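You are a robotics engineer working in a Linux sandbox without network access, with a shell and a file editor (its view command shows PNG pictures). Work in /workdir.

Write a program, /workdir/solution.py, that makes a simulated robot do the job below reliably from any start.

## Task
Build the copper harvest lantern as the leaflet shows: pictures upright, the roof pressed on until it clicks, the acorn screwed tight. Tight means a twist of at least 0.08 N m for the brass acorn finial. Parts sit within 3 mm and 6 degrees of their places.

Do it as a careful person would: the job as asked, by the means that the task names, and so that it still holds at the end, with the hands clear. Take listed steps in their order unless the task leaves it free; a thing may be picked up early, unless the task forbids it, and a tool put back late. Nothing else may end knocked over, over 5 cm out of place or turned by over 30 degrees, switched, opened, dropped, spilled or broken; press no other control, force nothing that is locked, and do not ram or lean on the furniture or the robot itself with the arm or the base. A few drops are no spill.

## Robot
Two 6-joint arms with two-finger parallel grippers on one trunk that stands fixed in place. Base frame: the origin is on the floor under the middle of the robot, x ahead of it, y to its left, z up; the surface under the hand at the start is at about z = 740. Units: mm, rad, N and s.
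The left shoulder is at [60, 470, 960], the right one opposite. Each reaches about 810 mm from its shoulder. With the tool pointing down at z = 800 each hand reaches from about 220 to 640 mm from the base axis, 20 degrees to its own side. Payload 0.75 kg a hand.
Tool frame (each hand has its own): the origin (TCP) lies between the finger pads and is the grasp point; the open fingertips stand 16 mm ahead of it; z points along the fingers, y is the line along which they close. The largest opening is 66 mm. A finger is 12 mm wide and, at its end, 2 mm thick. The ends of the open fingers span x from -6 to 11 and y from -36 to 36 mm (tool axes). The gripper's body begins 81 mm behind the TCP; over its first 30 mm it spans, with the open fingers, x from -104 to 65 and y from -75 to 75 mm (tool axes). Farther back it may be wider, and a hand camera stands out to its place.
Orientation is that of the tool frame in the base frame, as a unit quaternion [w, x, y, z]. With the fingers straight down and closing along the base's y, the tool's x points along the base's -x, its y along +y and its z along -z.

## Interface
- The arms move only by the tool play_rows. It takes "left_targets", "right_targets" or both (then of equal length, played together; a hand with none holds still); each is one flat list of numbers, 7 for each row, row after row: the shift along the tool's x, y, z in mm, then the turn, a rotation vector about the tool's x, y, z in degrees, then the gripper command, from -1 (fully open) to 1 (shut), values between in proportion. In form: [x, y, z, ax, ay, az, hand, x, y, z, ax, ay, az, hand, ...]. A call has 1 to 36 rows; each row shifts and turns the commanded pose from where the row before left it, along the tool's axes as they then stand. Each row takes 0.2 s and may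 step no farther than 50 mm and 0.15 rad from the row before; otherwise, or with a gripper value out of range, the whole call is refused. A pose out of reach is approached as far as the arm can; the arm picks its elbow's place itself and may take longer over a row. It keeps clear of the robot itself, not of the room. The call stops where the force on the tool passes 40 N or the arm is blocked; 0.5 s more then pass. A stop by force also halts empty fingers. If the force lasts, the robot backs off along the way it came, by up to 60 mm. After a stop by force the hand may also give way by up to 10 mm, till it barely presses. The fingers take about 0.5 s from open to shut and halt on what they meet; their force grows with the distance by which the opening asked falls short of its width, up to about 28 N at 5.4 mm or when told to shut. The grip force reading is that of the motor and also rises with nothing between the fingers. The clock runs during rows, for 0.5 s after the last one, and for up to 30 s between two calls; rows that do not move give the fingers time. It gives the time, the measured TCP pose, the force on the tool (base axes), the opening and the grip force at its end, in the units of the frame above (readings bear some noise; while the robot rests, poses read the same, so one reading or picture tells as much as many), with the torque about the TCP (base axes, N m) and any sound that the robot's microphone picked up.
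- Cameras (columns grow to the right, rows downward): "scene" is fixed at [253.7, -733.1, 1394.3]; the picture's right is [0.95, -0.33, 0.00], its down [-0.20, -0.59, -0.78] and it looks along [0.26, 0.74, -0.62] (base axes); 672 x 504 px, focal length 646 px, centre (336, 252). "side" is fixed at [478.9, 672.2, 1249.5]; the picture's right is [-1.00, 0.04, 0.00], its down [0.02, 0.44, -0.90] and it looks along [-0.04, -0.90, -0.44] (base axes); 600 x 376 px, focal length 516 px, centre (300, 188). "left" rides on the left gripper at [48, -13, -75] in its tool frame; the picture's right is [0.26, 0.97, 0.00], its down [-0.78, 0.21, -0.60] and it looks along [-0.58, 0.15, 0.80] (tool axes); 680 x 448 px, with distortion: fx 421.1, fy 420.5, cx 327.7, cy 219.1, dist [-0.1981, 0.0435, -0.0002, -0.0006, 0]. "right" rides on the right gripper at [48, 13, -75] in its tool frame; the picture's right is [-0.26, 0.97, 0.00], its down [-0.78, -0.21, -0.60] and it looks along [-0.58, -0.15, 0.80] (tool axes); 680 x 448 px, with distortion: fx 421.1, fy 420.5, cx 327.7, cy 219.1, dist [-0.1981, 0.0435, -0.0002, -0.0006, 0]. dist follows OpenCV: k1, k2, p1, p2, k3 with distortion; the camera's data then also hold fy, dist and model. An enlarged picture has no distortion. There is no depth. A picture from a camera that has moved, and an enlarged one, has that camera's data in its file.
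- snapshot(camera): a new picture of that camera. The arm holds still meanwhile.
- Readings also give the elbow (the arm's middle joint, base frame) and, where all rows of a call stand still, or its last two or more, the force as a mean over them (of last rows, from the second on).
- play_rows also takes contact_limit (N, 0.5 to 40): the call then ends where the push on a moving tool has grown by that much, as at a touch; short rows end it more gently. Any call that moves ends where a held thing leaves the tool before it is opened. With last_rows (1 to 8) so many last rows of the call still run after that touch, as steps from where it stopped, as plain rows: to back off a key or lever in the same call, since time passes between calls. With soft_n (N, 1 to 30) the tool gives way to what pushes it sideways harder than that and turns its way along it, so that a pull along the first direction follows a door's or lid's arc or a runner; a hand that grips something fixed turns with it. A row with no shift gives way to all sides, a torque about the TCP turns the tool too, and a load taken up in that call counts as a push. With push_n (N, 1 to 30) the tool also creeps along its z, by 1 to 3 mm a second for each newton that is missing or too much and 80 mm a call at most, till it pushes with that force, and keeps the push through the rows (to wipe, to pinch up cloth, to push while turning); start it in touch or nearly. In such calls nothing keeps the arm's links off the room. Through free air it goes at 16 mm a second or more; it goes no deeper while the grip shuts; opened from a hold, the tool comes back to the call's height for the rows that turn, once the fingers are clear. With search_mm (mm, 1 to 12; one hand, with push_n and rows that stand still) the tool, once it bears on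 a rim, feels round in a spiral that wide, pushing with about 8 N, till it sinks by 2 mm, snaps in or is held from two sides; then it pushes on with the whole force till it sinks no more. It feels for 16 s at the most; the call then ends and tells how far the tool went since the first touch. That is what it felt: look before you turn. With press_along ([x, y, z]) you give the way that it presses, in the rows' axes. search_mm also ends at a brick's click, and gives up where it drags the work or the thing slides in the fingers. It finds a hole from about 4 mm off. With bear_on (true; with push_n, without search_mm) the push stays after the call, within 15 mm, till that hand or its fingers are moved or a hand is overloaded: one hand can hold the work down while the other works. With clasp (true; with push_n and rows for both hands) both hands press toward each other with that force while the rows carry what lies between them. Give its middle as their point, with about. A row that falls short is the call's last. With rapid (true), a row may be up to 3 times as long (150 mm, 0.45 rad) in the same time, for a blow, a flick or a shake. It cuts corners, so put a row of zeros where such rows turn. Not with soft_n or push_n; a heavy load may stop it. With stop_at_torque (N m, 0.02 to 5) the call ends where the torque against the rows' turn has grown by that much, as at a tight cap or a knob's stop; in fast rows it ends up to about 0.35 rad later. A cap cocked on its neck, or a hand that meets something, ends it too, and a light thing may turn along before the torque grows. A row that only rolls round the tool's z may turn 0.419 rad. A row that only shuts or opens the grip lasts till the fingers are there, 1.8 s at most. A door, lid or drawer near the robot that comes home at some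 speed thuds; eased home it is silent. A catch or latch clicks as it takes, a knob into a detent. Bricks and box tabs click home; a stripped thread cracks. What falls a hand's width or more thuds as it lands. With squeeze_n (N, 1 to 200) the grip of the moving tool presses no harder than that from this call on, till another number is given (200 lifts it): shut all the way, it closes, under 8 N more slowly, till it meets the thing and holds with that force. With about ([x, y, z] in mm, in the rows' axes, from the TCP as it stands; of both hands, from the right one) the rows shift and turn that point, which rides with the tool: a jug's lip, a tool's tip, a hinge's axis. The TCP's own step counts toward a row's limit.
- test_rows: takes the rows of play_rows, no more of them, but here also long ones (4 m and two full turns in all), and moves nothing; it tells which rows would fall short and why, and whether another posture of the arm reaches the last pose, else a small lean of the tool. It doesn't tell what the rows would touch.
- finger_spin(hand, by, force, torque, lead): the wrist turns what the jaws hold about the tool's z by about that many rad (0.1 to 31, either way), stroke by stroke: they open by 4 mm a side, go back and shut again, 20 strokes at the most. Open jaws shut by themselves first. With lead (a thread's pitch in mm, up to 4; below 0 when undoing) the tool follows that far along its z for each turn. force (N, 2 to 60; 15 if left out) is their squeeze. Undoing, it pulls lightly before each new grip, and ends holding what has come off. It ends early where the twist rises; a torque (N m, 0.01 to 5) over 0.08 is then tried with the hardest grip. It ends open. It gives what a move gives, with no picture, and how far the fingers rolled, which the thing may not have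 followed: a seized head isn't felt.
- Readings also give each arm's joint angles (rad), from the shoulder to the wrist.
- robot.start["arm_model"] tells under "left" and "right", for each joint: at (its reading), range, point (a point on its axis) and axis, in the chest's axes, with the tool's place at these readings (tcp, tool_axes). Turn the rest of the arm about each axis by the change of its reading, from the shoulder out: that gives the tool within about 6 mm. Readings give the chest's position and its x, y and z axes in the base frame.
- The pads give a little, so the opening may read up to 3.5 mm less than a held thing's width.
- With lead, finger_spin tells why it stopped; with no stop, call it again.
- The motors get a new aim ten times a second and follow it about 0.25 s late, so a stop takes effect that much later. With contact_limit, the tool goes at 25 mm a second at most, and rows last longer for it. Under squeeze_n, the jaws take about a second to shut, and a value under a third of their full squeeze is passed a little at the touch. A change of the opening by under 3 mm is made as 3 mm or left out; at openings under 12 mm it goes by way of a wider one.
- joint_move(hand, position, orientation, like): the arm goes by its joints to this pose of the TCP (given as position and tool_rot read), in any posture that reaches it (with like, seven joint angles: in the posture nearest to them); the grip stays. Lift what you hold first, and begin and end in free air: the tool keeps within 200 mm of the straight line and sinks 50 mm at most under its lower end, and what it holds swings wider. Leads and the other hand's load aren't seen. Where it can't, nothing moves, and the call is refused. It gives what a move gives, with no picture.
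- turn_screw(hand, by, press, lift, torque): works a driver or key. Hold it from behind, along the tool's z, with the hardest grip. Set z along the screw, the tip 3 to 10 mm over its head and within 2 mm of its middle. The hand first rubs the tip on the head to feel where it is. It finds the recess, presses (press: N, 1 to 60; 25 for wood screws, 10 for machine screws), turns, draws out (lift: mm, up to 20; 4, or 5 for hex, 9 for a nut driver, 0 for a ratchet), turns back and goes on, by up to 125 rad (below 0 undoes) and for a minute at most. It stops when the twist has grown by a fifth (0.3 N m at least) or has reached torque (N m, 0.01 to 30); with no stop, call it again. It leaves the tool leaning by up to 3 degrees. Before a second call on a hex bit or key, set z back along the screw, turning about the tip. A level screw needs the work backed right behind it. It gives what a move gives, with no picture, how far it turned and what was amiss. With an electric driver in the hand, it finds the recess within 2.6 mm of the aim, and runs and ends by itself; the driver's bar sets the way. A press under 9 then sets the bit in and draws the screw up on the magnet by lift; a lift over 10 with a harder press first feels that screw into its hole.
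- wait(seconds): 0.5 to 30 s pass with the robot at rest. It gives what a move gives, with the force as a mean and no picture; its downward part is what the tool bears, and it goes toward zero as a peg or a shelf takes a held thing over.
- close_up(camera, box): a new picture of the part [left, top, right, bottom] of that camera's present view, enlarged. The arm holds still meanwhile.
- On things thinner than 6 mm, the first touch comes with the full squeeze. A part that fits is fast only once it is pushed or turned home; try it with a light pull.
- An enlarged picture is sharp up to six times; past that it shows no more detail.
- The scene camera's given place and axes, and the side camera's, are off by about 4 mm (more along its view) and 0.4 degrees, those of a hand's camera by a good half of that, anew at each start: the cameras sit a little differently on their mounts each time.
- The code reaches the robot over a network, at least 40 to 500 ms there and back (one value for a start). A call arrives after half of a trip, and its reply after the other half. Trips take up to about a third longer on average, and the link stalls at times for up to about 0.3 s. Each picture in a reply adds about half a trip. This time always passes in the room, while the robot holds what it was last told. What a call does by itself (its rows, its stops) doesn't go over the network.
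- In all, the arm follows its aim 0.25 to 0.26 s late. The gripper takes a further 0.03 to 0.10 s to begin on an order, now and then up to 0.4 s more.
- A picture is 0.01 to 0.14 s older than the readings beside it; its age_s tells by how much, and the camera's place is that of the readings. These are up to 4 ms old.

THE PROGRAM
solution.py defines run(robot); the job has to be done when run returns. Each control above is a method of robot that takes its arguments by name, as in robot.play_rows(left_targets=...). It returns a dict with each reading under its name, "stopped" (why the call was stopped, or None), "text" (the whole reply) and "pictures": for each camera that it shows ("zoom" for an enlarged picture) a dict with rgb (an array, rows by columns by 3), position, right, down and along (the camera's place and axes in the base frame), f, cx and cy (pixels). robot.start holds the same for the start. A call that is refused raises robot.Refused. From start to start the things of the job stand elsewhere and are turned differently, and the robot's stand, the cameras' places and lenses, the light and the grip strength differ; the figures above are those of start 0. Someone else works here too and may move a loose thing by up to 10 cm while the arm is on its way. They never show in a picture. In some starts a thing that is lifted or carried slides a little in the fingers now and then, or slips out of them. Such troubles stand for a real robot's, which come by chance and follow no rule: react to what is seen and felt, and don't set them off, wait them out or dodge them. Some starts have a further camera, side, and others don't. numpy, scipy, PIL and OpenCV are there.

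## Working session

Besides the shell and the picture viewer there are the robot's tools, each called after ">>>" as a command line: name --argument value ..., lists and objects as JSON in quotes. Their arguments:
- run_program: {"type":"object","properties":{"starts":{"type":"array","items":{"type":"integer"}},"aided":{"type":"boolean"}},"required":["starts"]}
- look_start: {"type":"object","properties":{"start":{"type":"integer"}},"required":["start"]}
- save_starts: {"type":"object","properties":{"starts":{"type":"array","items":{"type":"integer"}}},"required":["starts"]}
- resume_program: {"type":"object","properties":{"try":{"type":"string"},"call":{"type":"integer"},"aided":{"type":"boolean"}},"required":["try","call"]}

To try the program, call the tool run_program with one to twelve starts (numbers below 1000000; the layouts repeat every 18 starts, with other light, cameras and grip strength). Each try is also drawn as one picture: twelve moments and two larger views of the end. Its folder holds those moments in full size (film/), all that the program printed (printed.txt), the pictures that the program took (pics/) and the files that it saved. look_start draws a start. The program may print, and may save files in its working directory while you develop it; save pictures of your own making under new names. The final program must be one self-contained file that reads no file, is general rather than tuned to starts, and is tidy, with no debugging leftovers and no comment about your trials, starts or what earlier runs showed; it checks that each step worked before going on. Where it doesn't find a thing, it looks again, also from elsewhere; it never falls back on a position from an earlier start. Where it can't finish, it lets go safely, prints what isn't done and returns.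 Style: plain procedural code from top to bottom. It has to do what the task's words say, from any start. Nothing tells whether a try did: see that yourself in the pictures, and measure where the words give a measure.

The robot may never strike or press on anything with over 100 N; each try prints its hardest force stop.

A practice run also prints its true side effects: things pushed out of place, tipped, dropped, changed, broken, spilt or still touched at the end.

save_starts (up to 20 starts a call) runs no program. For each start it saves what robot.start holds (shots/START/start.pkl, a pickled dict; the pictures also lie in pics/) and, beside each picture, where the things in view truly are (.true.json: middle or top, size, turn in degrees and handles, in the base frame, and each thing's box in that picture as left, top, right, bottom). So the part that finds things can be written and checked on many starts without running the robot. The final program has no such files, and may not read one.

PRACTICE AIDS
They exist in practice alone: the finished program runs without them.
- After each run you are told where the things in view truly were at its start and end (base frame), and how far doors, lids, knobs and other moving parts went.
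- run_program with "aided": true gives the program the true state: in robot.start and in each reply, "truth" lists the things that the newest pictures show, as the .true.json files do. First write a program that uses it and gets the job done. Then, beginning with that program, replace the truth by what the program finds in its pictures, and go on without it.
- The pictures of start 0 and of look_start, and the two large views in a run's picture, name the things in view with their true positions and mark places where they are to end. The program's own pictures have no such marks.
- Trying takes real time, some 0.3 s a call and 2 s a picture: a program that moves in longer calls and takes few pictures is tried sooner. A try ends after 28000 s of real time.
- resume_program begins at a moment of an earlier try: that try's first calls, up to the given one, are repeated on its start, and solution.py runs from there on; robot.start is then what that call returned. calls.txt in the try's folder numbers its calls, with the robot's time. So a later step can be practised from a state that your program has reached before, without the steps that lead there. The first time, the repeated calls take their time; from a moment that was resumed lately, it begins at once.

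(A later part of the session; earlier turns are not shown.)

```bash
cd /workdir && cat src/70_*.py src/75_*.py
```

```text
# ---------------------------------------------------------------- planning a move

PAD_MIDDLE, PAD_GIVE, FINGERTIP = 2.5, 0.8, 16.0
TILTS = np.radians([0, 10, -10, 20, -20, 30, -30, 40, -40, 44, -44, 50, -50, 55, -55, 63, -63])
ROUND = np.radians(np.arange(0, 360, 15))
QUARTERS = np.radians([0, 90, 180, 270])
SKEWS = np.radians([0, 15, 30, 45])
LEAST_ROOM, APPROACH, HOP = 3.0, 70.0, 55.0
UP = np.array([0.0, 0.0, 1.0])


def grip_pose(point, yaw, tilt, ahead=0.0, across=PAD_MIDDLE):
    """The tool pose, tilted about its closing line, that has this point between its pads."""
    return pose(point) @ spin(z=yaw) @ spin(y=np.pi + tilt) @ shift(-across, 0, -ahead)


def low_grip(point, yaw, tilt, floor, across=PAD_MIDDLE):
    """The grip on this point that reaches as far past it as a floor at this height allows."""
    past = (point[2] - floor - 6 * abs(np.sin(tilt))) / np.cos(tilt)
    return grip_pose(point, yaw, tilt, FINGERTIP - np.clip(past, 2, 16), across)


def is_upright(place):
    return place[2, 2] > 0.9


def new_grip(thing, place, width, cost=0.0, squarer=()):
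    """A way to take a thing: the tool's pose in its axes, and the squarer grips into which it may turn."""
    return Record(pose=place, width=width, opening=min(WIDEST, width + 20), squarer=squarer,
                  cost=cost + 4 * (1 + (thing.pose @ place)[2, 2]))


def lying_grips(thing):
    """The ways to take a round thing that lies on its side, square to its axis or askew."""
    along, corners = np.arctan2(thing.pose[1, 2], thing.pose[0, 2]), np.vstack([one.corners for one in thing.shape.solids])
    heights = {"acorn": [12], "candle": [55, 35, 14]}.get(thing.kind, [])
    for height, yaw, tilt, sign in product(heights, (0, np.pi), TILTS, SIGNS):
        row = ()
        for skew in SKEWS:
            tool = low_grip(carry(thing.pose, (0, 0, height)), along + yaw + sign * skew, tilt, TABLE + 1.5)
            place = inverse(thing.pose) @ tool
            width = np.ptp(carry(inverse(place), corners)[:, 1])
            if width < 48:
                row += (new_grip(thing, place, width, 8 * skew, row),)
        yield from row[sign < 0:]


def grips(thing):
    """The ways to take a thing as it rests now."""
    if not is_upright(thing.pose):
        return lying_grips(thing)
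    if thing.kind in PANE_HALF:
        return [new_grip(thing, grip_pose((x, 0, PANE_HEIGHT - 10), yaw, tilt), 3.6, abs(x) / 12 + 6 * tilt ** 2)
                for x, yaw, tilt in product((0, -14, 14), (0, np.pi), TILTS[:7])]
    if thing.kind == "frame":
        return [new_grip(thing, grip_pose((48 * a, 36 * b, 90), yaw, tilt), 14)
                for a, b, yaw, tilt in product(SIGNS, SIGNS, QUARTERS, TILTS[:9])]
    if thing.kind == "roof":
        return [new_grip(thing, low_grip((0, 0, 47), yaw, tilt, 35.5), 35.2) for yaw, tilt in product(QUARTERS, TILTS)]
    if thing.kind == "candle":
        return [new_grip(thing, grip_pose((0, 0, 60), yaw, tilt), 40) for yaw, tilt in product(ROUND, TILTS)]
    if thing.kind == "ring":
        return [new_grip(thing, low_grip((0, 0, 5.8), yaw, tilt, 1.0), 56.6) for yaw, tilt in product(ROUND, TILTS)]
    return [new_grip(thing, low_grip((0, 0, 12), yaw, tilt, 4.5, 0), 26.5) for yaw, tilt in product(ROUND, TILTS)]


def way_room(tools, opening, others):
    """The least clearance of the hand on the straight ways through these poses.

    After repeated setbacks, the margins in the shapes count as room too.
    """
    least, leeway = AURA, min(6, 2 * len(setbacks[1:]))
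    for a, b in zip(tools, tools[1:]):
        step = between(a, b)
        for t in np.linspace(0, 1, int(length(step[:3]) / 14) + 2):
            least = min(least, hand_clearance(a @ motion(step * t), opening, others) + leeway)
            if least < LEAST_ROOM:
                return least
    return least


def room_cost(room):
    return np.inf if room < LEAST_ROOM else 12 / room


def stand_off(arm, tool, step):
    """The tool's pose a step away, and its cost; it is drawn in, square to the jaws, if need be."""
    back = unit(np.cross(tool[:3, 1], (0, 0, 1)))
    back *= np.sign(back @ (arm.shoulder - tool[:3, 3]))
    poses = np.array([pose(step + back * way) @ tool for way in (0, 25, 50, 80)])
    costs = strain(joints_for(arm, poses)) + 0.5 * np.arange(4)
    return poses[costs.argmin()], costs.min()


def ways_to_take(thing):
    """Each hand and grip in reach of a thing, with the tool's poses before it, at it and over it.

    A hand comes along its fingers or, if it is much tilted, also from above. After repeated
    setbacks chance has a share in the costs, so that other ways get tried.
    """
    height = PANE_HEIGHT + 12 if thing.where == "holder" else 60
    for arm in arms.values():
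        if arm.load is thing:
            tool, grip = tool_pose(arm), Record(pose=inverse(thing.held), width=arm.opening)
            yield Record(thing=thing, arm=arm, grip=grip, near=tool, take=tool, above=tool, room=AURA, cost=0.0)
            return
    for arm, grip in product(arms.values(), grips(thing)):
        take = thing.pose @ grip.pose
        cost = grip.cost + strain(joints_for(arm, np.array([take, shift(z=20) @ take]))).max()
        cost += 4 * len(setbacks[1:]) * chance.random()
        if np.isfinite(cost) and carry(take, HAND_BODY)[:, 2].min() > TABLE - 1:
            above, last = stand_off(arm, take, UP * height)
            for extra, side in enumerate([-take[:3, 2], UP][:1 + (take[2, 2] > -0.9)]):
                near, first = stand_off(arm, take, APPROACH * side)
                if np.isfinite(first + last):
                    yield Record(thing=thing, arm=arm, grip=grip, near=near, take=take, above=above, room=None,
                                 cost=cost + max(first, last) + extra)


def plan_move(thing, goals, entry, costs=0.0, tilt=1.15):
    """The best way to take a thing and bring it to one of these poses, or None.

    It comes down from the entry's height, with the tool tilted no more than given.
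    """
    goals, others, options = np.array(goals), others_than(thing), []
    for way in ways_to_take(thing):
        puts = goals @ way.grip.pose
        totals = (way.cost + costs + strain(joints_for(way.arm, puts))
                  + strain(joints_for(way.arm, shift(z=entry) @ puts)) + 4 * (1 + puts[:, 2, 2]))
        if -puts[0, 2, 2] > np.cos(tilt) and carry(puts[0], HAND_BODY)[:, 2].min() > TABLE - 1:
            options += [(totals[k], way, k) for k in np.argsort(totals)[:60] if totals[k] < np.inf]
    best = Record(cost=np.inf)
    for cost, way, k in sorted(options, key=lambda option: option[0])[:3000]:
        if cost + 2 * room_cost(20) > best.cost:
            break
        if way.room is None:
            way.room = way_room([way.near, way.take, shift(z=20) @ way.take, way.above], way.grip.opening, others)
        if cost + room_cost(way.room) < best.cost:
            put = goals[k] @ way.grip.pose
            room = way_room([put, shift(z=entry) @ put], min(WIDEST, way.grip.width + 10), others)
            cost += room_cost(way.room) + room_cost(room)
            if cost < best.cost:
                best = Record(**{**vars(way), "cost": cost}, goal=goals[k], choice=k, entry=entry)
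    return best if np.isfinite(best.cost) else None


def plan_drag(handle, shifts, others):
    """The best way to take a thing and slide it along the table to each of these shifts; or None."""
    best = Record(cost=np.inf)
    for way in ways_to_take(handle):
        tools = [way.take] + [pose(step) @ way.take for step in shifts]
        leave, cost = stand_off(way.arm, tools[-1], -APPROACH * way.take[:3, 2])
        cost += way.cost + strain(joints_for(way.arm, np.array(tools))).max()
        if cost < best.cost and all(line(way.arm, a, b, 40) for a, b in zip(tools, tools[1:])):
            cost += room_cost(way_room([way.near, way.take], way.grip.opening, others_than(handle)))
            cost += room_cost(way_room(tools + [leave], way.grip.opening, others))
            if cost < best.cost:
                best = Record(**{**vars(way), "cost": cost}, shifts=shifts, leave=leave)
    return best if np.isfinite(best.cost) else None


# ---------------------------------------------------------------- planning the use of the table

SPOTS = np.stack(np.meshgrid(np.arange(200.0, 700, 10), np.arange(-380.0, 490, 10), indexing="ij"), -1)


def spot_cells(points):
    cells = np.clip(np.rint((points - SPOTS[0, 0]) / 10).astype(int), 0, np.array(SPOTS.shape[:2]) - 1)
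    return cells[..., 0], cells[..., 1]


def footprint(thing):
    return thinned(carry(thing.pose, thing.shape.skin)[:, :2], 8)


def footprint_gaps(thing, points):
    """For each spot, how near these points would be to a thing that is slid there."""
    local = (points - SPOTS[:, :, None]) @ thing.pose[:2, :2]
    return length(np.maximum(np.abs(local) - thing.shape.high[:2], 0)).min(-1)


def upright_strain(arm, height, farther=0.0):
    """For each spot, the strain of a hand that points down at this height, a bit farther out."""
    away = unit(SPOTS - arm.shoulder[:2])
    tools = np.zeros((*SPOTS.shape[:2], 4, 4))
    tools[..., :2, 0], tools[..., :2, 1] = -away, away[..., ::-1] * (-1, 1)
    tools[..., :2, 3], tools[..., 2, 2:], tools[..., 3, 3] = SPOTS + farther * away, (-1, TABLE + height), 1
    return strain(joints_for(arm, tools))


def plan_way(thing, spot_costs, fixed, movable):
    """The best spot to slide a thing to, by at most two straight legs.

    Gives the cost, the legs' ends and those movable things that are in the way.
    """
    start, reach = thing.pose[:2, 3], np.abs(thing.pose[0, :2]) @ thing.shape.high[:2]
    furniture = np.minimum(SPOTS[..., 0] - min(PLATFORM_FRONT + reach, start[0] - 12),
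                           max(LEAFLET_FOOT - reach, start[0] + 12) - SPOTS[..., 0])
    gaps = np.dstack([np.min([furniture] + [footprint_gaps(thing, footprint(other)) for other in fixed], axis=0)]
                     + [footprint_gaps(thing, footprint(other)) for other in movable])

    order = np.argsort(spot_costs, axis=None)[:600:2]
    ends, turns = SPOTS.reshape(-1, 2)[order], np.r_[[start], SPOTS[::4, ::4].reshape(-1, 2)]
    least = np.clip(gaps[spot_cells(start)] - 4, 1, 16)
    first = (gaps[spot_cells(np.linspace(start, turns, 40))] < least).any(0)
    turns, first = turns[~first[:, 0]], first[~first[:, 0]]
    touched = first[:, None] | (gaps[spot_cells(np.linspace(turns[:, None], ends[None], 40))] < least).any(0)
    costs = (spot_costs.ravel()[order] + (length(turns - start)[:, None] + length(turns[:, None] - ends)) / 150
             + 0.3 * (length(turns - start) > 0)[:, None] + 3 * touched[..., 1:].sum(-1))
    costs[touched[..., 0]] = np.inf
    if not np.isfinite(costs).any():
        return np.inf, [], []
    i, k = np.unravel_index(costs.argmin(), costs.shape)
    return costs[i, k], [turns[i], ends[k]], [other for other, hit in zip(movable, touched[i, k, 1:]) if hit]


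def loose_things():
    return [thing for thing in things.values() if thing.where == "table" and thing.kind not in ("frame", "holder")]


def swept(thing, shifts):
    """The ground that a thing covers while it is slid to each of these shifts in turn."""
    ends = np.r_[[(0, 0, 0)], shifts][:, :2]
    steps = np.vstack([np.linspace(a, b, 12) for a, b in zip(ends, ends[1:])])
    return thinned((footprint(thing) + steps[:, None]).reshape(-1, 2), 12)


def plan_holder():
    """The hand that is to take the panes, and the shift of the holder that brings them in its reach."""
    holder, choices = things["holder"], []
    toward = -np.sign(holder.pose[0, 1]) * holder.pose[:3, 1] * (1, 1, 0)
    panes = sorted(riders(holder), key=lambda pane: toward @ pane.pose[:3, 3])
    for way in (0, 40, 70, 100, 130, 160, 190):
        ways = [list(ways_to_take(moved(pane, pose(way * toward) @ pane.pose))) for pane in panes[:2]]
        for arm in arms.values():
            costs = [min((one.cost for one in options if one.arm is arm), default=np.inf) for options in ways]
            choices.append((max(costs, default=0) + way / 50 + 2 * (way > 0), arm, way * toward))
    return min(choices, key=lambda choice: choice[0])[1:]


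def work_spot_costs(hand, holder_ground):
    """For each spot, how awkward it would be for this hand to build the lantern there."""
    frame = things["frame"]
    costs = upright_strain(hand, POST_TOP + PANE_HEIGHT, 40)
    costs += np.maximum(0, length(SPOTS - hand.other.shoulder[:2]) - 540) / 25 + np.maximum(0, 285 - SPOTS[..., 0]) / 15
    costs += 8 * np.maximum(0, 1 - footprint_gaps(frame, holder_ground) / 70) ** 2
    for other in loose_things():
        costs += np.clip(70 - footprint_gaps(frame, footprint(other)), 0, 40) / 30
    return costs


def handy_places(thing, keep_free=()):
    """Free poses on the table from which a hand, pointing down, can take a thing to the lantern.

    For each hand, some of them are in its reach. Those in the scene camera's view come first.
    """
    cell = spot_cells(things["frame"].pose[:2, 3])
    strains = [upright_strain(arm, 90) + np.maximum(0, 350 - length(SPOTS - arm.shoulder[:2])) / 20 for arm in arms.values()]
    height, worst = (232, 20) if thing.kind == "acorn" else (205, 6)
    costs = np.min([own + min(worst, upright_strain(arm, height)[cell]) for own, arm in zip(strains, arms.values())], axis=0)
    costs += np.maximum(0, 300 - SPOTS[..., 0]) / 10 + length(SPOTS - middle(thing)[:2]) / 250
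    scene = present_view("scene")
    costs += 4 * ~in_picture(scene, pixels(scene, np.insert(SPOTS, 2, TABLE, axis=-1)), 40)
    home = footprint(moved(things["holder"], things["holder"].home))
    crowd = [(footprint(other), 120 if other.shape.high[2] > 60 else 60) for other in others_than(thing)]
    for points, wanted in crowd + [(points, 120) for points in (*keep_free, home)]:
        gap = length(points - SPOTS[:, :, None]).min(-1) - max(thing.shape.high[:2]) * 1.2
        costs += np.where(gap < 12, np.inf, np.maximum(0, wanted - 20 - gap) / 20)
    spots, costs = SPOTS[::3, ::3].reshape(-1, 2), costs[::3, ::3].ravel()
    best = np.unique([np.argsort(costs + np.minimum(own[::3, ::3].ravel(), 12))[:30] for own in strains])
    best = best[costs[best] < np.inf]
    return np.array([on_table(*spots[k], yaw) for k in best for yaw in ROUND]), np.repeat(costs[best], len(ROUND))


def plan_relay(thing, keep_free=()):
    """How to stand a thing on a handy spot; failing that, how to lay it so that it can be stood up."""
    goals, costs = handy_places(thing, keep_free)
    plan = plan_move(thing, goals, HOP, costs)
    if plan is not None or is_upright(thing.pose):
        return plan
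    lying = goals @ next(rest for rest in thing.shape.rests if not is_upright(rest))
    facing = np.max([dot(unit(arm.shoulder - lying[:, :3, 3]), lying[:, :3, 2]) for arm in arms.values()], axis=0)
    lying_costs = costs + 6 * (1 - facing)
    for _ in range(8):
        plan = plan_move(thing, lying, HOP, lying_costs)
        if plan is None or plan_move(moved(thing, plan.goal), goals, HOP, costs):
            break
        lying_costs[length(lying[:, :3, 3] - plan.goal[:3, 3]) < 50] = np.inf
    return plan


# ---------------------------------------------------------------- keeping track of the things

IN_HAND = ([2, 0.7, 2], [0.008, 0.04, 0.008])
COARSE, FINE = (8, 5, 3.5, 2.5, 1.5, 1.2), (2.5, 1.5, 1.2)
SIDE_STEPS = {"hand": {0: (3.5, 7, 11), 2: (3.5, 7, 11), 3: (0.016,), 4: (0.05, 0.13)},
              "holder": {0: (3.5, 7, 11), 3: (0.035, 0.07)},
              "table": {0: (3,), 1: (3,)}, "lantern": {0: (3,), 1: (3,), 2: (3,)}}


def place_at(thing, place):
    for rider in riders(thing):
        rider.pose = place @ inverse(thing.pose) @ rider.pose
    thing.pose = place


def refit(views, loose, reaches=COARSE):
    """Fits things to the views, each as far as the table, a slot or a hand leaves it free."""
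    before, hands = [thing.pose for thing in loose], [arm for arm in arms.values() if arm.load is not None]
    for thing in loose:
        loosen_resting(thing)
    for arm in hands:
        loosen(arm.load, IN_HAND, tool_pose(arm))
    fit(views, loose, reaches=reaches)
    for thing, old, new in zip(loose, before, [thing.pose for thing in loose]):
        thing.pose = old
        place_at(thing, new)
    for arm in hands:
        arm.load.held = inverse(tool_pose(arm)) @ arm.load.pose


def views_of(points, names):
    """Enlarged pictures of these points from those of the cameras that can see them."""
    views = []
    for name in names:
        view = present_view(name)
        seen = in_picture(view, pixels(view, points)) & ~behind_platform(view.pose[:3, 3], points)
        for arm in arms.values():
            if arm.name != name:
                seen &= ~blocked(arm_balls(arm, arm.q, arm.opening), view.pose[:3, 3], points)
        if seen.mean() > 0.3:
            views.append(close_up(name, points))
    return views


def locate(views, thing):
    """Fits a thing to the views. As a fit may catch on a parallel edge, it tries the neighbouring ones too."""
    def trial(place, reaches=FINE):
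        copies = [copy_of(view) for view in views]
        place_at(thing, place)
        refit(copies, [thing], reaches)
        hits, total = evidence(copies, thing)
        return Record(pose=thing.pose, share=hits / total, merit=hits ** 2 / total)

    best = trial(thing.pose)
    steps = [thing.pivot @ motion(sign * size * np.eye(6)[axis]) @ inverse(thing.pivot) for sign in SIGNS
             for axis, sizes in SIDE_STEPS[thing.where].items() for size in sizes]
    while best.share < 0.88:
        rival = max([trial(best.pose, COARSE)] + [trial(step @ best.pose) for step in steps], key=lambda one: one.merit)
        NOTE(f"{best.share:.2f} {rival.merit / (best.merit + 1e-9):.2f}")
        if rival.merit < 1.1 * best.merit + 1:
            break
        best = rival
    place_at(thing, best.pose)
    refit(views, [thing], FINE)


def measure_load(arm, views, base=None):
    """Measures how a thing lies in the fingers, where it may have slid, and where its base is."""
    CASE("load", views, arm.name, base and base.name)
    thing, start = arm.load, arm.load.pose
    if base is not None:
        before = base.pose
        locate(views, base)
        print("   base", between(before, base.pose) * DEG, support(views, base), NOTES())
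        expect_seen(views, base)
    locate(views, thing)
    refit(views, [thing] if base is None else [base, thing], FINE)
    print("   load", between(start, thing.pose) * DEG, support(views, thing), *[f"{v.camera.name} {support([v], thing):.2f}" for v in views], NOTES())
    KEEP(views)


def lose_track(thing):
    """Notes that a thing has to be sought anew, and with it the holder or the frame that it was in."""
    if thing.where == "lantern":
        things["frame"].astray, thing.seat = True, inverse(things["frame"].pose) @ thing.pose
    elif thing.where == "holder":
        things["holder"].astray = True
    thing.where, thing.astray = "table", True


def expect_seen(views, thing):
    """Raises the alarm if the views ought to show a thing and do not."""
    if evidence(views, thing)[1] > 30 and showing(views, thing) < FAIR:
        KEEP(views)
        lose_track(thing)
        raise Trouble(f"the {thing.name} is not where it was")


def sits_at(views, thing, place):
    """Whether the views show a part down in its seat in the lantern, which guides it sideways."""
    trial = Record(**{**vars(thing), "pose": place, "where": "lantern"})
    locate(views, trial)
    print("   seated", thing.name, between(place, trial.pose) * DEG, showing(views, trial), NOTES())
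    return alike(thing.shape, place, trial.pose, 8, 0.07) and trial.pose[2, 3] < place[2, 3] + 2.5 and showing(views, trial) > 0.44


def with_riders(thing):
    """A stand-in for a thing together with all that rides on it."""
    solids = [solid(carry(inverse(thing.pose) @ rider.pose, one.corners)) for rider in riders(thing) for one in rider.shape.bulk]
    group = moved(thing, thing.pose)
    if solids:
        group.shape = make_shape(thing.shape.solids + solids, thing.shape.colour, 1)
    return group


def empty_slots():
    taken = [pane.pose[:3, 3] for pane in riders(things["holder"])]
    slots = [things["holder"].pose @ shift(0, y, SLOT_FLOOR) for y in SLOTS]
    return [slot for slot in slots if all(length(slot[:3, 3] - spot) > 25 for spot in taken)]


def find_again(thing, views):
    """Seeks a thing, with what rides on it: in its seat, in the holder's slots and on the table."""
    if thing.seat is not None:
        place = things["frame"].pose @ thing.seat
        if sits_at(best_views(moved(thing, place), views, 4), thing, place):
            thing.pose, thing.where, thing.astray = place, "lantern", False
            return
    group, carried = with_riders(thing), riders(thing)
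    for rider in carried:
        del things[rider.name]
    as_before = [thing.pose] if carry(thing.pose, thing.shape.skin)[:, 2].min() < TABLE + 4 else []
    found = [(*try_places(group, as_before + likely_places(group, views), views), "table")]
    if thing.kind in PANE_HALF:
        found += [(*try_places(thing, [slot], views, IN_SLOT, slot), "holder") for slot in empty_slots()]
    things.update({rider.name: rider for rider in carried})
    quality, place, where = max(found, key=lambda one: one[0])
    print("   find again", thing.name, quality, place[:3, 3], where)
    if quality > FAIR:
        if thing.shape.turns == 2 and is_upright(place) and place[:3, 0] @ thing.pose[:3, 0] < 0:
            place = place @ spin(z=np.pi)
        place_at(thing, place)
        thing.where, thing.astray = where, False


def is_gone(thing, views):
    """Whether the views ought to show a thing that stands on the table, and do not."""
    in_sight = sum((m.weight * m.outer).sum() for m in match_all(views, [thing], 2.6))
    quality = try_places(thing, [thing.pose], views, pivot=pose(middle(thing)))[0]
    NOTE(f"{thing.name[:5]} {in_sight:.0f} {quality:.2f}")
    return in_sight > 20 and quality < 0.35 * in_sight / (in_sight + 6)


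def check_table():
    """Makes sure that the things are still where they were, and seeks those that are not."""
    views = [snapshot(name) for name in fixed_cameras()]
    for thing in things.values():
        thing.astray = thing.astray or (thing.where == "table" and is_gone(thing, views))
    print("   table:", NOTES())
    views = []
    for turn in TURNS:
        astray = [thing for thing in things.values() if thing.astray]
        if astray:
            views = views[-14:] + look_around(turn)
            for thing in sorted(astray, key=lambda thing: (thing.kind not in ("frame", "holder"), -thing.shape.radius)):
                find_again(thing, views)
    for thing in things.values():
        if thing.astray:
            raise Trouble(f"the {thing.name} is not to be found")


def watch_postures(arm, points):
    """Postures from which the hand's camera has these points in view, the best first."""
    centre, tools, costs = points.mean(0), [], []
    for bearing, height, distance, roll in product(ROUND, np.radians([12, 25, 40]), (230, 290, 370, 470),
                                                   np.radians([0, 45, -45, 90, -90, 180])):
        camera = pose(centre) @ spin(z=bearing) @ spin(x=-np.pi / 2 - height) @ spin(z=np.pi + roll) @ shift(z=-distance)
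        tools.append(camera @ inverse(arm.mount))
        costs.append(distance / 80 + abs(height - 0.4))
    postures = joints_for(arm, np.array(tools))
    costs = costs + strain(postures) + 0.3 * np.abs(postures - arm.q).max(1)
    return [(costs[k], postures[k]) for k in np.argsort(costs) if costs[k] < np.inf]


def post_watch(arm, points, busy):
    """Places a hand to watch these points, across the scene camera's view and clear of the other hand's busy poses."""
    busy, centre, best = joints_for(arm.other, np.array(busy)), points.mean(0), (np.inf, arm.rest)
    balls = arm_balls(arm.other, busy[0], arm.other.opening)
    around = [thing for thing in standing() if length(middle(thing)[:2] - centre[:2]) > 70]
    for cost, q in watch_postures(arm, points):
        if cost > best[0]:
            break
        tool = tool_pose(arm, q)
        eye = (tool @ arm.mount)[:3, 3]
        if min(arm_gap(arm, q, other_q) for other_q in busy) > 30 and hand_clearance(tool, WIDEST, things.values()) > 25:
            cost += 8 * (blocked(balls, eye, points) | hidden_by(around, eye, points) | behind_platform(eye, points)).mean()
            cost += 1.5 * (unit((eye - centre)[:2]) @ unit((cameras["scene"].eye - centre)[:2])) ** 2
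            best = min(best, (cost, q), key=lambda choice: choice[0])
    if np.abs(best[1] - arm.q).max() > 0.1:
        travel(arm, best[1])
```

```bash
cd /workdir && cat src/80_*.py src/90_*.py
```

```text
# ---------------------------------------------------------------- taking, sliding and setting down

def make_way(arm, tools):
    """Sends the other arm to rest if it is in the way of these tool poses."""
    if min(arm_gap(arm, q, arm.other.q) for q in joints_for(arm, np.array(tools))) < 25:
        go_to_rest(arm.other)


def look_at(arm, thing):
    """Corrects a thing's pose with the hand's own camera and with the others that can see it."""
    others = [name for name in cameras if name != arm.name]
    views, before = [snapshot(arm.name)] + views_of(carry(thing.pose, thing.shape.skin), others), thing.pose
    CASE("look", views, arm.name, thing.name)
    locate(views, thing)
    print("   look", thing.name, between(before, thing.pose) * DEG, agreement(views, [thing]), support(views, thing), len(views), NOTES())
    expect_seen(views, thing)


def shut_on(arm, thing, widths):
    """Shuts the fingers on a thing, and tells which of these widths it has between them."""
    set_jaws(arm, 0)
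    pause()
    if not max(1.5, min(widths) - 6) < arm.opening < max(widths) + 3:
        print("   opening", arm.opening, widths)
        lose_track(thing)
        raise Trouble(f"the {thing.name} is not between the fingers")
    return np.abs(np.array(widths) - PAD_GIVE - arm.opening).argmin()


def take_hold(plan):
    """Goes to a thing in two stages, with a look after each, and shuts the fingers on it."""
    arm, thing, grip = plan.arm, plan.thing, plan.grip
    make_way(arm, [plan.near, plan.take, plan.above])
    travel(arm, joints_for(arm, plan.near))
    look_at(arm, thing)
    set_jaws(arm, grip.opening)
    close = pose(32 * unit((plan.near - plan.take)[:3, 3])) @ thing.pose @ grip.pose
    expect_free(slide(arm, close))
    settle(arm, close, 1.2)
    look_at(arm, thing)
    take = thing.pose @ grip.pose
    expect_free(slide(arm, take, 8))
    settle(arm, take, 0.8)
    outcomes = [grip, *grip.squarer]
    grip = outcomes[shut_on(arm, thing, [one.width for one in outcomes])]
    miss = between(tool_pose(arm), take)
    print("   took", arm.opening, miss * DEG, np.round([one.width for one in outcomes], 1) if outcomes[1:] else "")
    thing.held, thing.width = motion(miss * (1, 0, 1, 0, 1, 0)) @ inverse(grip.pose), arm.opening
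    thing.taken_at, thing.where, arm.load = thing.pose, "hand", thing


def pick_up(plan):
    if plan.thing.where != "hand":
        take_hold(plan)
        arm, take = plan.arm, tool_pose(plan.arm)
        expect_free(slide(arm, shift(z=20) @ take, 7))
        expect_free(slide(arm, pose(take[:3, 3] - plan.take[:3, 3]) @ plan.above))


def holding(arm, place):
    """The tool's pose at which what it holds has this pose."""
    return place @ inverse(arm.load.held)


def let_go(arm, where, gap=12.0):
    ease_off(arm)
    arm.load.where, arm.load = where, None
    set_jaws(arm, arm.opening + gap)
    pause()


def withdraw(arm, step):
    """Takes the open hand away by this step, straight at first, and then opens it wide."""
    expect_free(slide(arm, pose(22 * unit(step)) @ tool_pose(arm), 8))
    expect_free(slide(arm, stand_off(arm, tool_pose(arm), step - 22 * unit(step))[0]))
    set_jaws(arm, WIDEST)


def drag(plan, base):
    """Slides the frame or the holder by a post or a pane."""
    arm, handle = plan.arm, plan.thing
    print("drag", base.name, arm.name, np.array(plan.shifts).round().tolist(), plan.cost)
    make_way(arm, [pose(step) @ plan.take for step in plan.shifts] + [plan.leave])
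    where = handle.where
    take_hold(plan)
    take = tool_pose(arm)
    try:
        for step in plan.shifts:
            expect_free(slide(arm, pose(step) @ take, 12, free=False))
    finally:
        way = (tool_pose(arm) - take)[:3, 3] * (1, 1, 0)
        let_go(arm, where, 16)
        handle.pose = handle.taken_at
        place_at(base, pose(way) @ base.pose)
    withdraw(arm, -APPROACH * take[:3, 2])
    look_at(arm, base)


def set_down(plan, where="table"):
    """Stands what the hand holds at the plan's goal."""
    arm, thing = plan.arm, plan.thing
    make_way(arm, [shift(z=height) @ holding(arm, plan.goal) for height in (0, plan.entry)])
    travel(arm, joints_for(arm, holding(arm, shift(z=plan.entry) @ plan.goal)))
    measure_load(arm, views_of(carry(thing.pose, thing.shape.skin), cameras))
    hover = holding(arm, shift(z=6 if where == "table" else 20) @ plan.goal)
    expect_free(slide(arm, hover, 12))
    settle(arm, hover, 1.0 if where == "table" else 0.4, thing.held[2, 3])
    slide(arm, holding(arm, shift(z=-1.5) @ plan.goal), 3, free=False)
    print("   set down", between(plan.goal, thing.pose) * DEG)
    let_go(arm, where, 16)
    thing.pose = pose(np.r_[thing.pose[:2, 3], plan.goal[2, 3]], plan.goal[:3, :3])
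    withdraw(arm, plan.entry * UP)
    look_at(arm, thing)


def move_aside(thing, keep_free=()):
    """Stands a thing on a free and handy spot, or a pane in an empty slot."""
    def plan_aside():
        if thing.kind not in PANE_HALF:
            return plan_relay(thing, keep_free)
        return plan_move(thing, [slot @ spin(z=yaw) for slot in empty_slots() for yaw in (0, np.pi)], PANE_HEIGHT + 12)

    plan = plan_aside()
    if plan is None:
        raise Trouble(f"no hand can move the {thing.name}")
    print("aside", thing.name, plan.arm.name, TILT(plan.take), TILT(plan.goal @ plan.grip.pose), plan.goal[:3, 3], plan.cost)
    pick_up(plan)
    if not alike(thing.shape, thing.held, inverse(plan.grip.pose), 10, 0.1):
        plan = plan_aside() or plan
        print("   anew", TILT(plan.goal @ plan.grip.pose), plan.goal[:3, 3], plan.cost)
    set_down(plan, "holder" if thing.kind in PANE_HALF else "table")


def empty_hands():
    for arm in arms.values():
        if arm.load is not None:
            move_aside(arm.load)


def recover():
    """After trouble: notes what has been lost, and takes the hands up and clear of the things."""
    pause()
    for arm in arms.values():
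        if has_lost(arm):
            lose_track(arm.load)
            arm.load.pose, arm.load = arm.load.taken_at, None
        if arm.load is None and arm.asked == 0:
            ease_off(arm)
            set_jaws(arm, arm.opening + 16)
        for _ in range(8):
            up, cost = stand_off(arm, tool_pose(arm), 20 * UP)
            if clearance(arm, arm.q) > 15 or np.isinf(cost) or line(arm, tool_pose(arm), up, 8) is None:
                break
            slide(arm, up, 8, free=False)
        if arm.load is None:
            set_jaws(arm, WIDEST)


# ---------------------------------------------------------------- the steps of the job

GROOVE_X, GROOVE_Y, ROOF_SEAT, ACORN_SEAT = 48.1, 36.1, 122.0, 58.5
SEATS = {
    "candle": Record(base="frame", places=[shift(z=BASE_TOP)], yaws=ROUND, gate=COLLAR_TOP - BASE_TOP, entry=126),
    "ring": Record(base="frame", places=[shift(z=COLLAR_TOP)], yaws=ROUND, gate=67, entry=120),
    "wide": Record(base="frame", places=[shift(0, side * GROOVE_Y, BASE_TOP) for side in SIGNS], yaws=QUARTERS[::2],
                   gate=POST_TOP - BASE_TOP, entry=126),
    "narrow": Record(base="frame", places=[shift(side * GROOVE_X, 0, BASE_TOP) for side in SIGNS], yaws=QUARTERS[1::2],
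                     gate=POST_TOP - BASE_TOP, entry=126),
    "roof": Record(base="frame", places=[shift(z=ROOF_SEAT)], yaws=QUARTERS[::2], gate=POST_TOP - ROOF_SEAT, entry=30),
    "acorn": Record(base="roof", places=[shift(z=ACORN_SEAT)], yaws=ROUND, gate=STUD_TOP - ACORN_SEAT, entry=28)}
STROKE_END, PITCH, TIGHT = 2.65, 0.8, 0.105


def bring_frame_near():
    """Slides the frame to where a hand can work on it from straight above and the other can watch."""
    frame, holder = things["frame"], things["holder"]
    hand, holder_shift = plan_holder()
    content = 1.0
    for _ in range(8):
        costs = work_spot_costs(hand, swept(holder, [holder_shift]))
        cost, way, in_the_way = plan_way(frame, costs, [holder], loose_things())
        print("frame", hand.name, holder_shift, costs[spot_cells(frame.pose[:2, 3])], cost, way, [t.name for t in in_the_way])
        if costs[spot_cells(frame.pose[:2, 3])] <= cost + content:
            frame.home = frame.pose
            return
        shifts = [np.r_[end - frame.pose[:2, 3], 0] for end in way]
        if in_the_way:
            move_aside(in_the_way[0], [swept(frame, shifts), swept(holder, [holder_shift])])
            continue
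        handles = [frame] + [thing for thing in riders(frame) if thing.kind in PANE_HALF]
        for part, handle in product((shifts, [shifts[0], (shifts[0] + shifts[1]) / 2], shifts[:1]), handles):
            plan = plan_drag(handle, part, [holder, *riders(holder), *loose_things()])
            if plan is not None:
                drag(plan, frame)
                content += 1.0
                break
    raise Trouble("the frame cannot be brought near")


def is_displaced(thing, distance):
    return thing.home is not None and length((thing.home - thing.pose)[:2, 3]) > distance


def slide_holder(step):
    """Slides the holder, square to its slots, by the pane that is to go in last."""
    holder = things["holder"]
    ground = swept(holder, [step])
    for thing in loose_things():
        if length(ground[:, None] - footprint(thing)).min() < 20:
            move_aside(thing, [ground])
    others = [thing for thing in things.values() if thing.where != "holder" and thing is not holder]
    plan = plan_drag(next_panes()[-1], [step], others)
    if plan is None:
        raise Trouble("no hand can slide the holder")
    drag(plan, holder)


def bring_holder_near():
    step = plan_holder()[1]
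    if step.any():
        slide_holder(step)


def put_holder_back():
    holder = things["holder"]
    if is_displaced(holder, 30):
        normal = holder.pose[:3, 1] * (1, 1, 0)
        slide_holder(normal * (normal @ (holder.home - holder.pose)[:3, 3]))


def next_panes():
    """The panes that are not in the lantern yet: the wide ones first, and the far one of each kind first."""
    panes = [thing for thing in things.values() if thing.kind in PANE_HALF and thing.where != "lantern"]
    return sorted(panes, key=lambda pane: (pane.kind == "narrow", pane.where != "hand", -pane.pose[0, 3]))


def free_seats(kind):
    """The poses, in the axes of its base, in which a part of this kind is at home."""
    spec = SEATS[kind]
    taken = [thing.pose[:3, 3] for thing in riders(things["frame"]) if thing.kind == kind]
    return [place @ spin(z=yaw) for place in spec.places for yaw in spec.yaws
            if all(length((things[spec.base].pose @ place)[:3, 3] - spot) > 20 for spot in taken)]


def foot_points(thing, place):
    """Points around the foot of a thing at this pose."""
    low, high = thing.shape.low - 8, thing.shape.high + 8
    return carry(place, np.array(list(product((low[0], high[0]), (low[1], high[1]), (-15, 35)))))


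def bring_over_seat(thing):
    """Takes a part and holds it high over its seat, with the other hand watching; gives hand and seat."""
    spec, seats = SEATS[thing.kind], free_seats(thing.kind)
    base, screwed = things[spec.base], thing.kind == "acorn"
    for _ in range(4):
        plan = plan_move(thing, [base.pose @ seat for seat in seats], spec.entry, tilt=0.08 if screwed else 0.8)
        if plan is not None:
            break
        move_aside(thing)
    else:
        raise Trouble(f"no hand can bring the {thing.name} to its place")
    print(thing.name, plan.arm.name, TILT(plan.take), plan.cost)
    arm, seat, thing.seat = plan.arm, seats[plan.choice], inverse(things["frame"].pose) @ plan.goal
    busy = [shift(z=height) @ plan.goal @ spin(z=yaw) @ plan.grip.pose
            for height in (spec.gate, spec.entry, 0) for yaw in (QUARTERS if screwed else [0])]
    post_watch(arm.other, foot_points(thing, shift(z=spec.gate) @ plan.goal), busy + [plan.near, plan.take, plan.above])
    pick_up(plan)
    travel(arm, joints_for(arm, holding(arm, shift(z=spec.entry) @ base.pose @ seat)))
    return arm, seat


def line_up_over(arm, base, seat, height):
    """Holds a part this high over its seat and corrects it until the pictures show it in line."""
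    thing = arm.load
    for _ in range(4):
        goal = holding(arm, shift(z=height) @ base.pose @ seat)
        expect_free(slide(arm, goal, 12))
        settle(arm, goal, 0.4, thing.held[2, 3])
        measure_load(arm, views_of(foot_points(thing, thing.pose), cameras), base)
        miss = between(shift(z=height) @ base.pose @ seat, thing.pose)
        print("   over", miss * DEG)
        if length(miss[:2]) < 0.7 and length(miss[3:5]) < 0.02 and abs(miss[5]) * thing.shape.turns < 0.018:
            break


def lower_to(arm, place, height, pace):
    """Lowers a part toward this height over a place, and tells how high it gets."""
    expect_free(slide(arm, holding(arm, shift(z=height) @ place), pace, free=False))
    print("   lower", height, between(place, arm.load.pose) * DEG, arm.force, sounds)
    return arm.load.pose[2, 3] - place[2, 3]


def enter(arm, seat, sunk, hover=4):
    """Lowers a part until its foot has sunk so far into its seat; if it lands, lines it up anew."""
    thing, spec = arm.load, SEATS[arm.load.kind]
    base = things[spec.base]
    measure_load(arm, views_of(foot_points(thing, thing.pose), cameras), base)
    for _ in range(5):
        line_up_over(arm, base, seat, spec.gate + hover)
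        if lower_to(arm, base.pose @ seat, spec.gate - sunk - 4, 3) < spec.gate - sunk:
            return
    raise Trouble(f"the {thing.name} does not go in")


def set_in(thing):
    """Sets a part into its seat in the frame, and sees that it sits there.

    The ring has play around the candle, so it is centred and let go just over its seat.
    """
    if thing.where == "lantern":
        return
    frame = things["frame"]
    arm, seat = bring_over_seat(thing)
    enter(arm, seat, 3.5)
    if thing.kind == "ring":
        lower_to(arm, frame.pose @ seat, 4, 8)
        settle(arm, holding(arm, shift(z=1.5) @ frame.pose @ seat), 0.35)
    elif lower_to(arm, frame.pose @ seat, -3, 8) > 2.5:
        measure_load(arm, views_of(carry(thing.pose, thing.shape.skin), cameras), frame)
        if lower_to(arm, frame.pose @ seat, -7, 3) > 2.5:
            raise Trouble(f"the {thing.name} does not go all the way down")
    print("   let go", between(frame.pose @ seat, thing.pose) * DEG)
    let_go(arm, "lantern")
    thing.pose = frame.pose @ seat
    withdraw(arm, UP * max(40, TABLE + POST_TOP + 35 - tool_pose(arm)[2, 3]))
    views = views_of(carry(thing.pose, thing.shape.skin), cameras)
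    refit(views, [frame], FINE)
    KEEP(views)
    if not sits_at(views, thing, thing.pose):
        lose_track(thing)
        raise Trouble(f"the {thing.name} does not sit in its place")


def set_pane_in(left_over):
    if len(next_panes()) > left_over:
        set_in(next_panes()[0])


def press_roof():
    """Presses the roof down with both fingertips on its chimney, harder and harder until it clicks."""
    roof, choices = things["roof"], []
    for arm, yaw in product(arms.values(), ROUND):
        tool = roof.pose @ grip_pose((0, 0, CHIMNEY_TOP), yaw, 0, FINGERTIP)
        crosswise = abs(unit(tool[:2, 3] - arm.shoulder[:2]) @ tool[:2, 1])
        choices.append((strain(joints_for(arm, shift(z=40) @ tool)) + 3 * crosswise, arm, tool))
    _, arm, tool = min(choices, key=lambda choice: choice[0])
    print("press", arm.name, sounds)
    make_way(arm, [tool, shift(z=40) @ tool])
    travel(arm, joints_for(arm, shift(z=40) @ tool))
    grip = inverse(roof.pose) @ tool
    look_at(arm, roof)
    arm.asked = 15.0
    expect_free(slide(arm, shift(z=15) @ roof.pose @ grip))
    settle(arm, shift(z=15) @ roof.pose @ grip, 1.0)
    expect_free(slide(arm, shift(z=2) @ roof.pose @ grip, 4, free=False))
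    for force in (10, 17, 24, 30, 30):
        if not has_clicked():
            play(arm, [arm.aim] * 8, push_n=force)
            lose_aim(arm)
            print("   push", force, between(roof.pose @ grip, tool_pose(arm)) * DEG, arm.force, sounds)
    withdraw(arm, 50 * UP)
    look_at(arm, roof)
    if not has_clicked():
        raise Trouble("the roof does not click")


def has_clicked():
    return any("snap" in sound or "click" in sound for sound in sounds)


def put_roof_on():
    if things["roof"].where != "lantern":
        sounds.clear()
        set_in(things["roof"])
    if not has_clicked():
        press_roof()


def roll_to_start(arm):
    expect_free(roll(arm, -STROKE_END - arm.side * arm.q[5]))


def set_acorn_on():
    """Sets the acorn on the stud and gives it a first stroke, bearing down a little so that its thread takes."""
    acorn, roof = things["acorn"], things["roof"]
    arm, seat = bring_over_seat(acorn)
    roll_to_start(arm)
    seat = seat @ spin(z=heading(inverse(roof.pose @ seat) @ acorn.pose))
    for _ in range(5):
        enter(arm, seat, -1.5, 8)
        measure_load(arm, views_of(foot_points(acorn, acorn.pose), cameras), roof)
        print("   landed", between(roof.pose @ seat, acorn.pose) * DEG)
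        if length(between(roof.pose @ seat, acorn.pose)[:2]) < 1.5:
            break
        expect_free(slide(arm, shift(z=10) @ tool_pose(arm), 4, free=False))
    else:
        raise Trouble("the acorn does not land on the stud")
    landed, press = acorn.pose[2, 3], 3.0
    for _ in range(5):
        expect_free(play(arm, [arm.aim @ shift(z=press)]))
        expect_free(roll(arm, 0.4 * STROKE_END, 0.1))
        press = 2.5 * (acorn.pose[2, 3] > landed + 0.2)
        NOTE(f"{acorn.pose[2, 3] - landed:.1f}")
    print("   started", NOTES())
    let_go(arm, "lantern", 14)
    acorn.hand, acorn.twists = arm, []


def acorn_grip(arm):
    """The tool's pose around the acorn on its stud, turned as the tool is now."""
    return pose(things["acorn"].pose[:3, 3] + (FINGERTIP + 4) * UP) @ spin(z=heading(tool_pose(arm))) @ spin(x=np.pi)


def extra_twist(acorn, count):
    """By how much the last twists exceed that of the free run, which is mostly the joint's friction."""
    return np.mean(acorn.twists[-count:]) - np.median(acorn.twists) if len(acorn.twists) > 8 else 0.0


def stroke(arm, acorn):
    """Turns the acorn as far as the wrist goes; tells whether it has got tight.

    As the twist rises the steps get short and bear down, so that the lantern does not turn along.
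    """
    pressed = 0.0
    while arm.side * arm.q[5] < STROKE_END - 0.1:
        step, press = (0.1, 0.8 * (pressed < 8)) if extra_twist(acorn, 1) > 0.4 * TIGHT else (0.3, 0.0)
        expect_free(play(arm, [arm.aim @ shift(z=press) @ spin(z=step)]))
        acorn.twists.append(arm.torque[2])
        acorn.pose[2, 3] -= PITCH * step / (2 * np.pi)
        pressed += press
        NOTE(f"{arm.torque[2]:.2f}")
        if extra_twist(acorn, 3) > 1.35 * TIGHT or extra_twist(acorn, 8) > TIGHT:
            return True
    return False


def screw_acorn_tight():
    """Screws the acorn on, stroke by stroke, and sees that it sits down on the chimney."""
    acorn, roof = things["acorn"], things["roof"]
    if acorn.where != "lantern":
        set_acorn_on()
    arm = acorn.hand
    if length((tool_pose(arm) - acorn_grip(arm))[:3, 3]) > 12:
        travel(arm, joints_for(arm, shift(z=45) @ acorn_grip(arm)))
        look_at(arm, acorn)
    for _ in range(12):
        roll_to_start(arm)
        acorn.pose[2, 3] = max(acorn.pose[2, 3], roof.pose[2, 3] + CHIMNEY_TOP)
        settle(arm, acorn_grip(arm), 0.6)
        shut_on(arm, acorn, [acorn.width])
        tight = stroke(arm, acorn)
        print("   stroke", len(acorn.twists), NOTES().replace(" |", ""), carry(inverse(roof.pose), tool_pose(arm)[:3, 3]), extra_twist(acorn, 3))
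        acorn.pose[:2, 3] = tool_pose(arm)[:2, 3]
        ease_off(arm)
        set_jaws(arm, acorn.width + 14)
        if tight:
            break
    else:
        raise Trouble("the acorn does not get tight")
    withdraw(arm, 60 * UP)
    views = look_around()
    before = things["frame"].pose
    find_again(things["frame"], views)
    print("   lantern moved", between(before, things["frame"].pose) * DEG)
    views = best_views(acorn, views, 5)
    locate(views, roof)
    KEEP(views)
    if not sits_at(views, acorn, roof.pose @ shift(z=ACORN_SEAT)):
        raise Trouble("the acorn does not sit down on the chimney")


# ---------------------------------------------------------------- the job

STEPS = (("bring the frame near", bring_frame_near),
         ("set the candle in its socket", lambda: set_in(things["candle"])),
         ("lay the berry ring over the candle", lambda: set_in(things["ring"])),
         ("bring the panes in reach", bring_holder_near),
         ("slide the first pumpkin pane in", lambda: set_pane_in(3)),
         ("slide the second pumpkin pane in", lambda: set_pane_in(2)),
         ("slide the first leaf pane in", lambda: set_pane_in(1)),
         ("put the holder back", put_holder_back),
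         ("slide the second leaf pane in", lambda: set_pane_in(0)),
         ("press the roof on until it clicks", put_roof_on),
         ("screw the acorn on tight", screw_acorn_tight))


def attempt(step, tries=6):
    """Does a step; after trouble, gets clear, looks again and tries anew."""
    setbacks.clear()
    while True:
        try:
            check_table()
            empty_hands()
            if is_displaced(things["frame"], 15) and things["roof"].where != "lantern":
                bring_frame_near()
            return step()
        except (Trouble, robot.Refused) as trouble:
            print(f"Trouble: {trouble}.")
            setbacks.append(trouble)
            recover()
            if len(setbacks) == tries:
                raise


def leave_tidy():
    """Puts down whatever a hand still holds and takes both arms clear."""
    for arm in arms.values():
        try:
            if arm.load is not None:
                move_aside(arm.load)
            go_to_rest(arm)
        except (Trouble, robot.Refused) as trouble:
            print(f"Trouble: {trouble}.")


def run(the_robot):
    meet_robot(the_robot)
    to_do = list(STEPS)
    try:
        survey()
        while to_do:
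            SAVE(len(STEPS) - len(to_do))
            attempt(to_do[0][1])
            del to_do[0]
    except (Trouble, robot.Refused) as trouble:
        print(f"Giving up: {trouble}.")
    leave_tidy()
    print("Not done: " + "; ".join(name for name, _ in to_do) + "." if to_do else "The lantern is built.")
```

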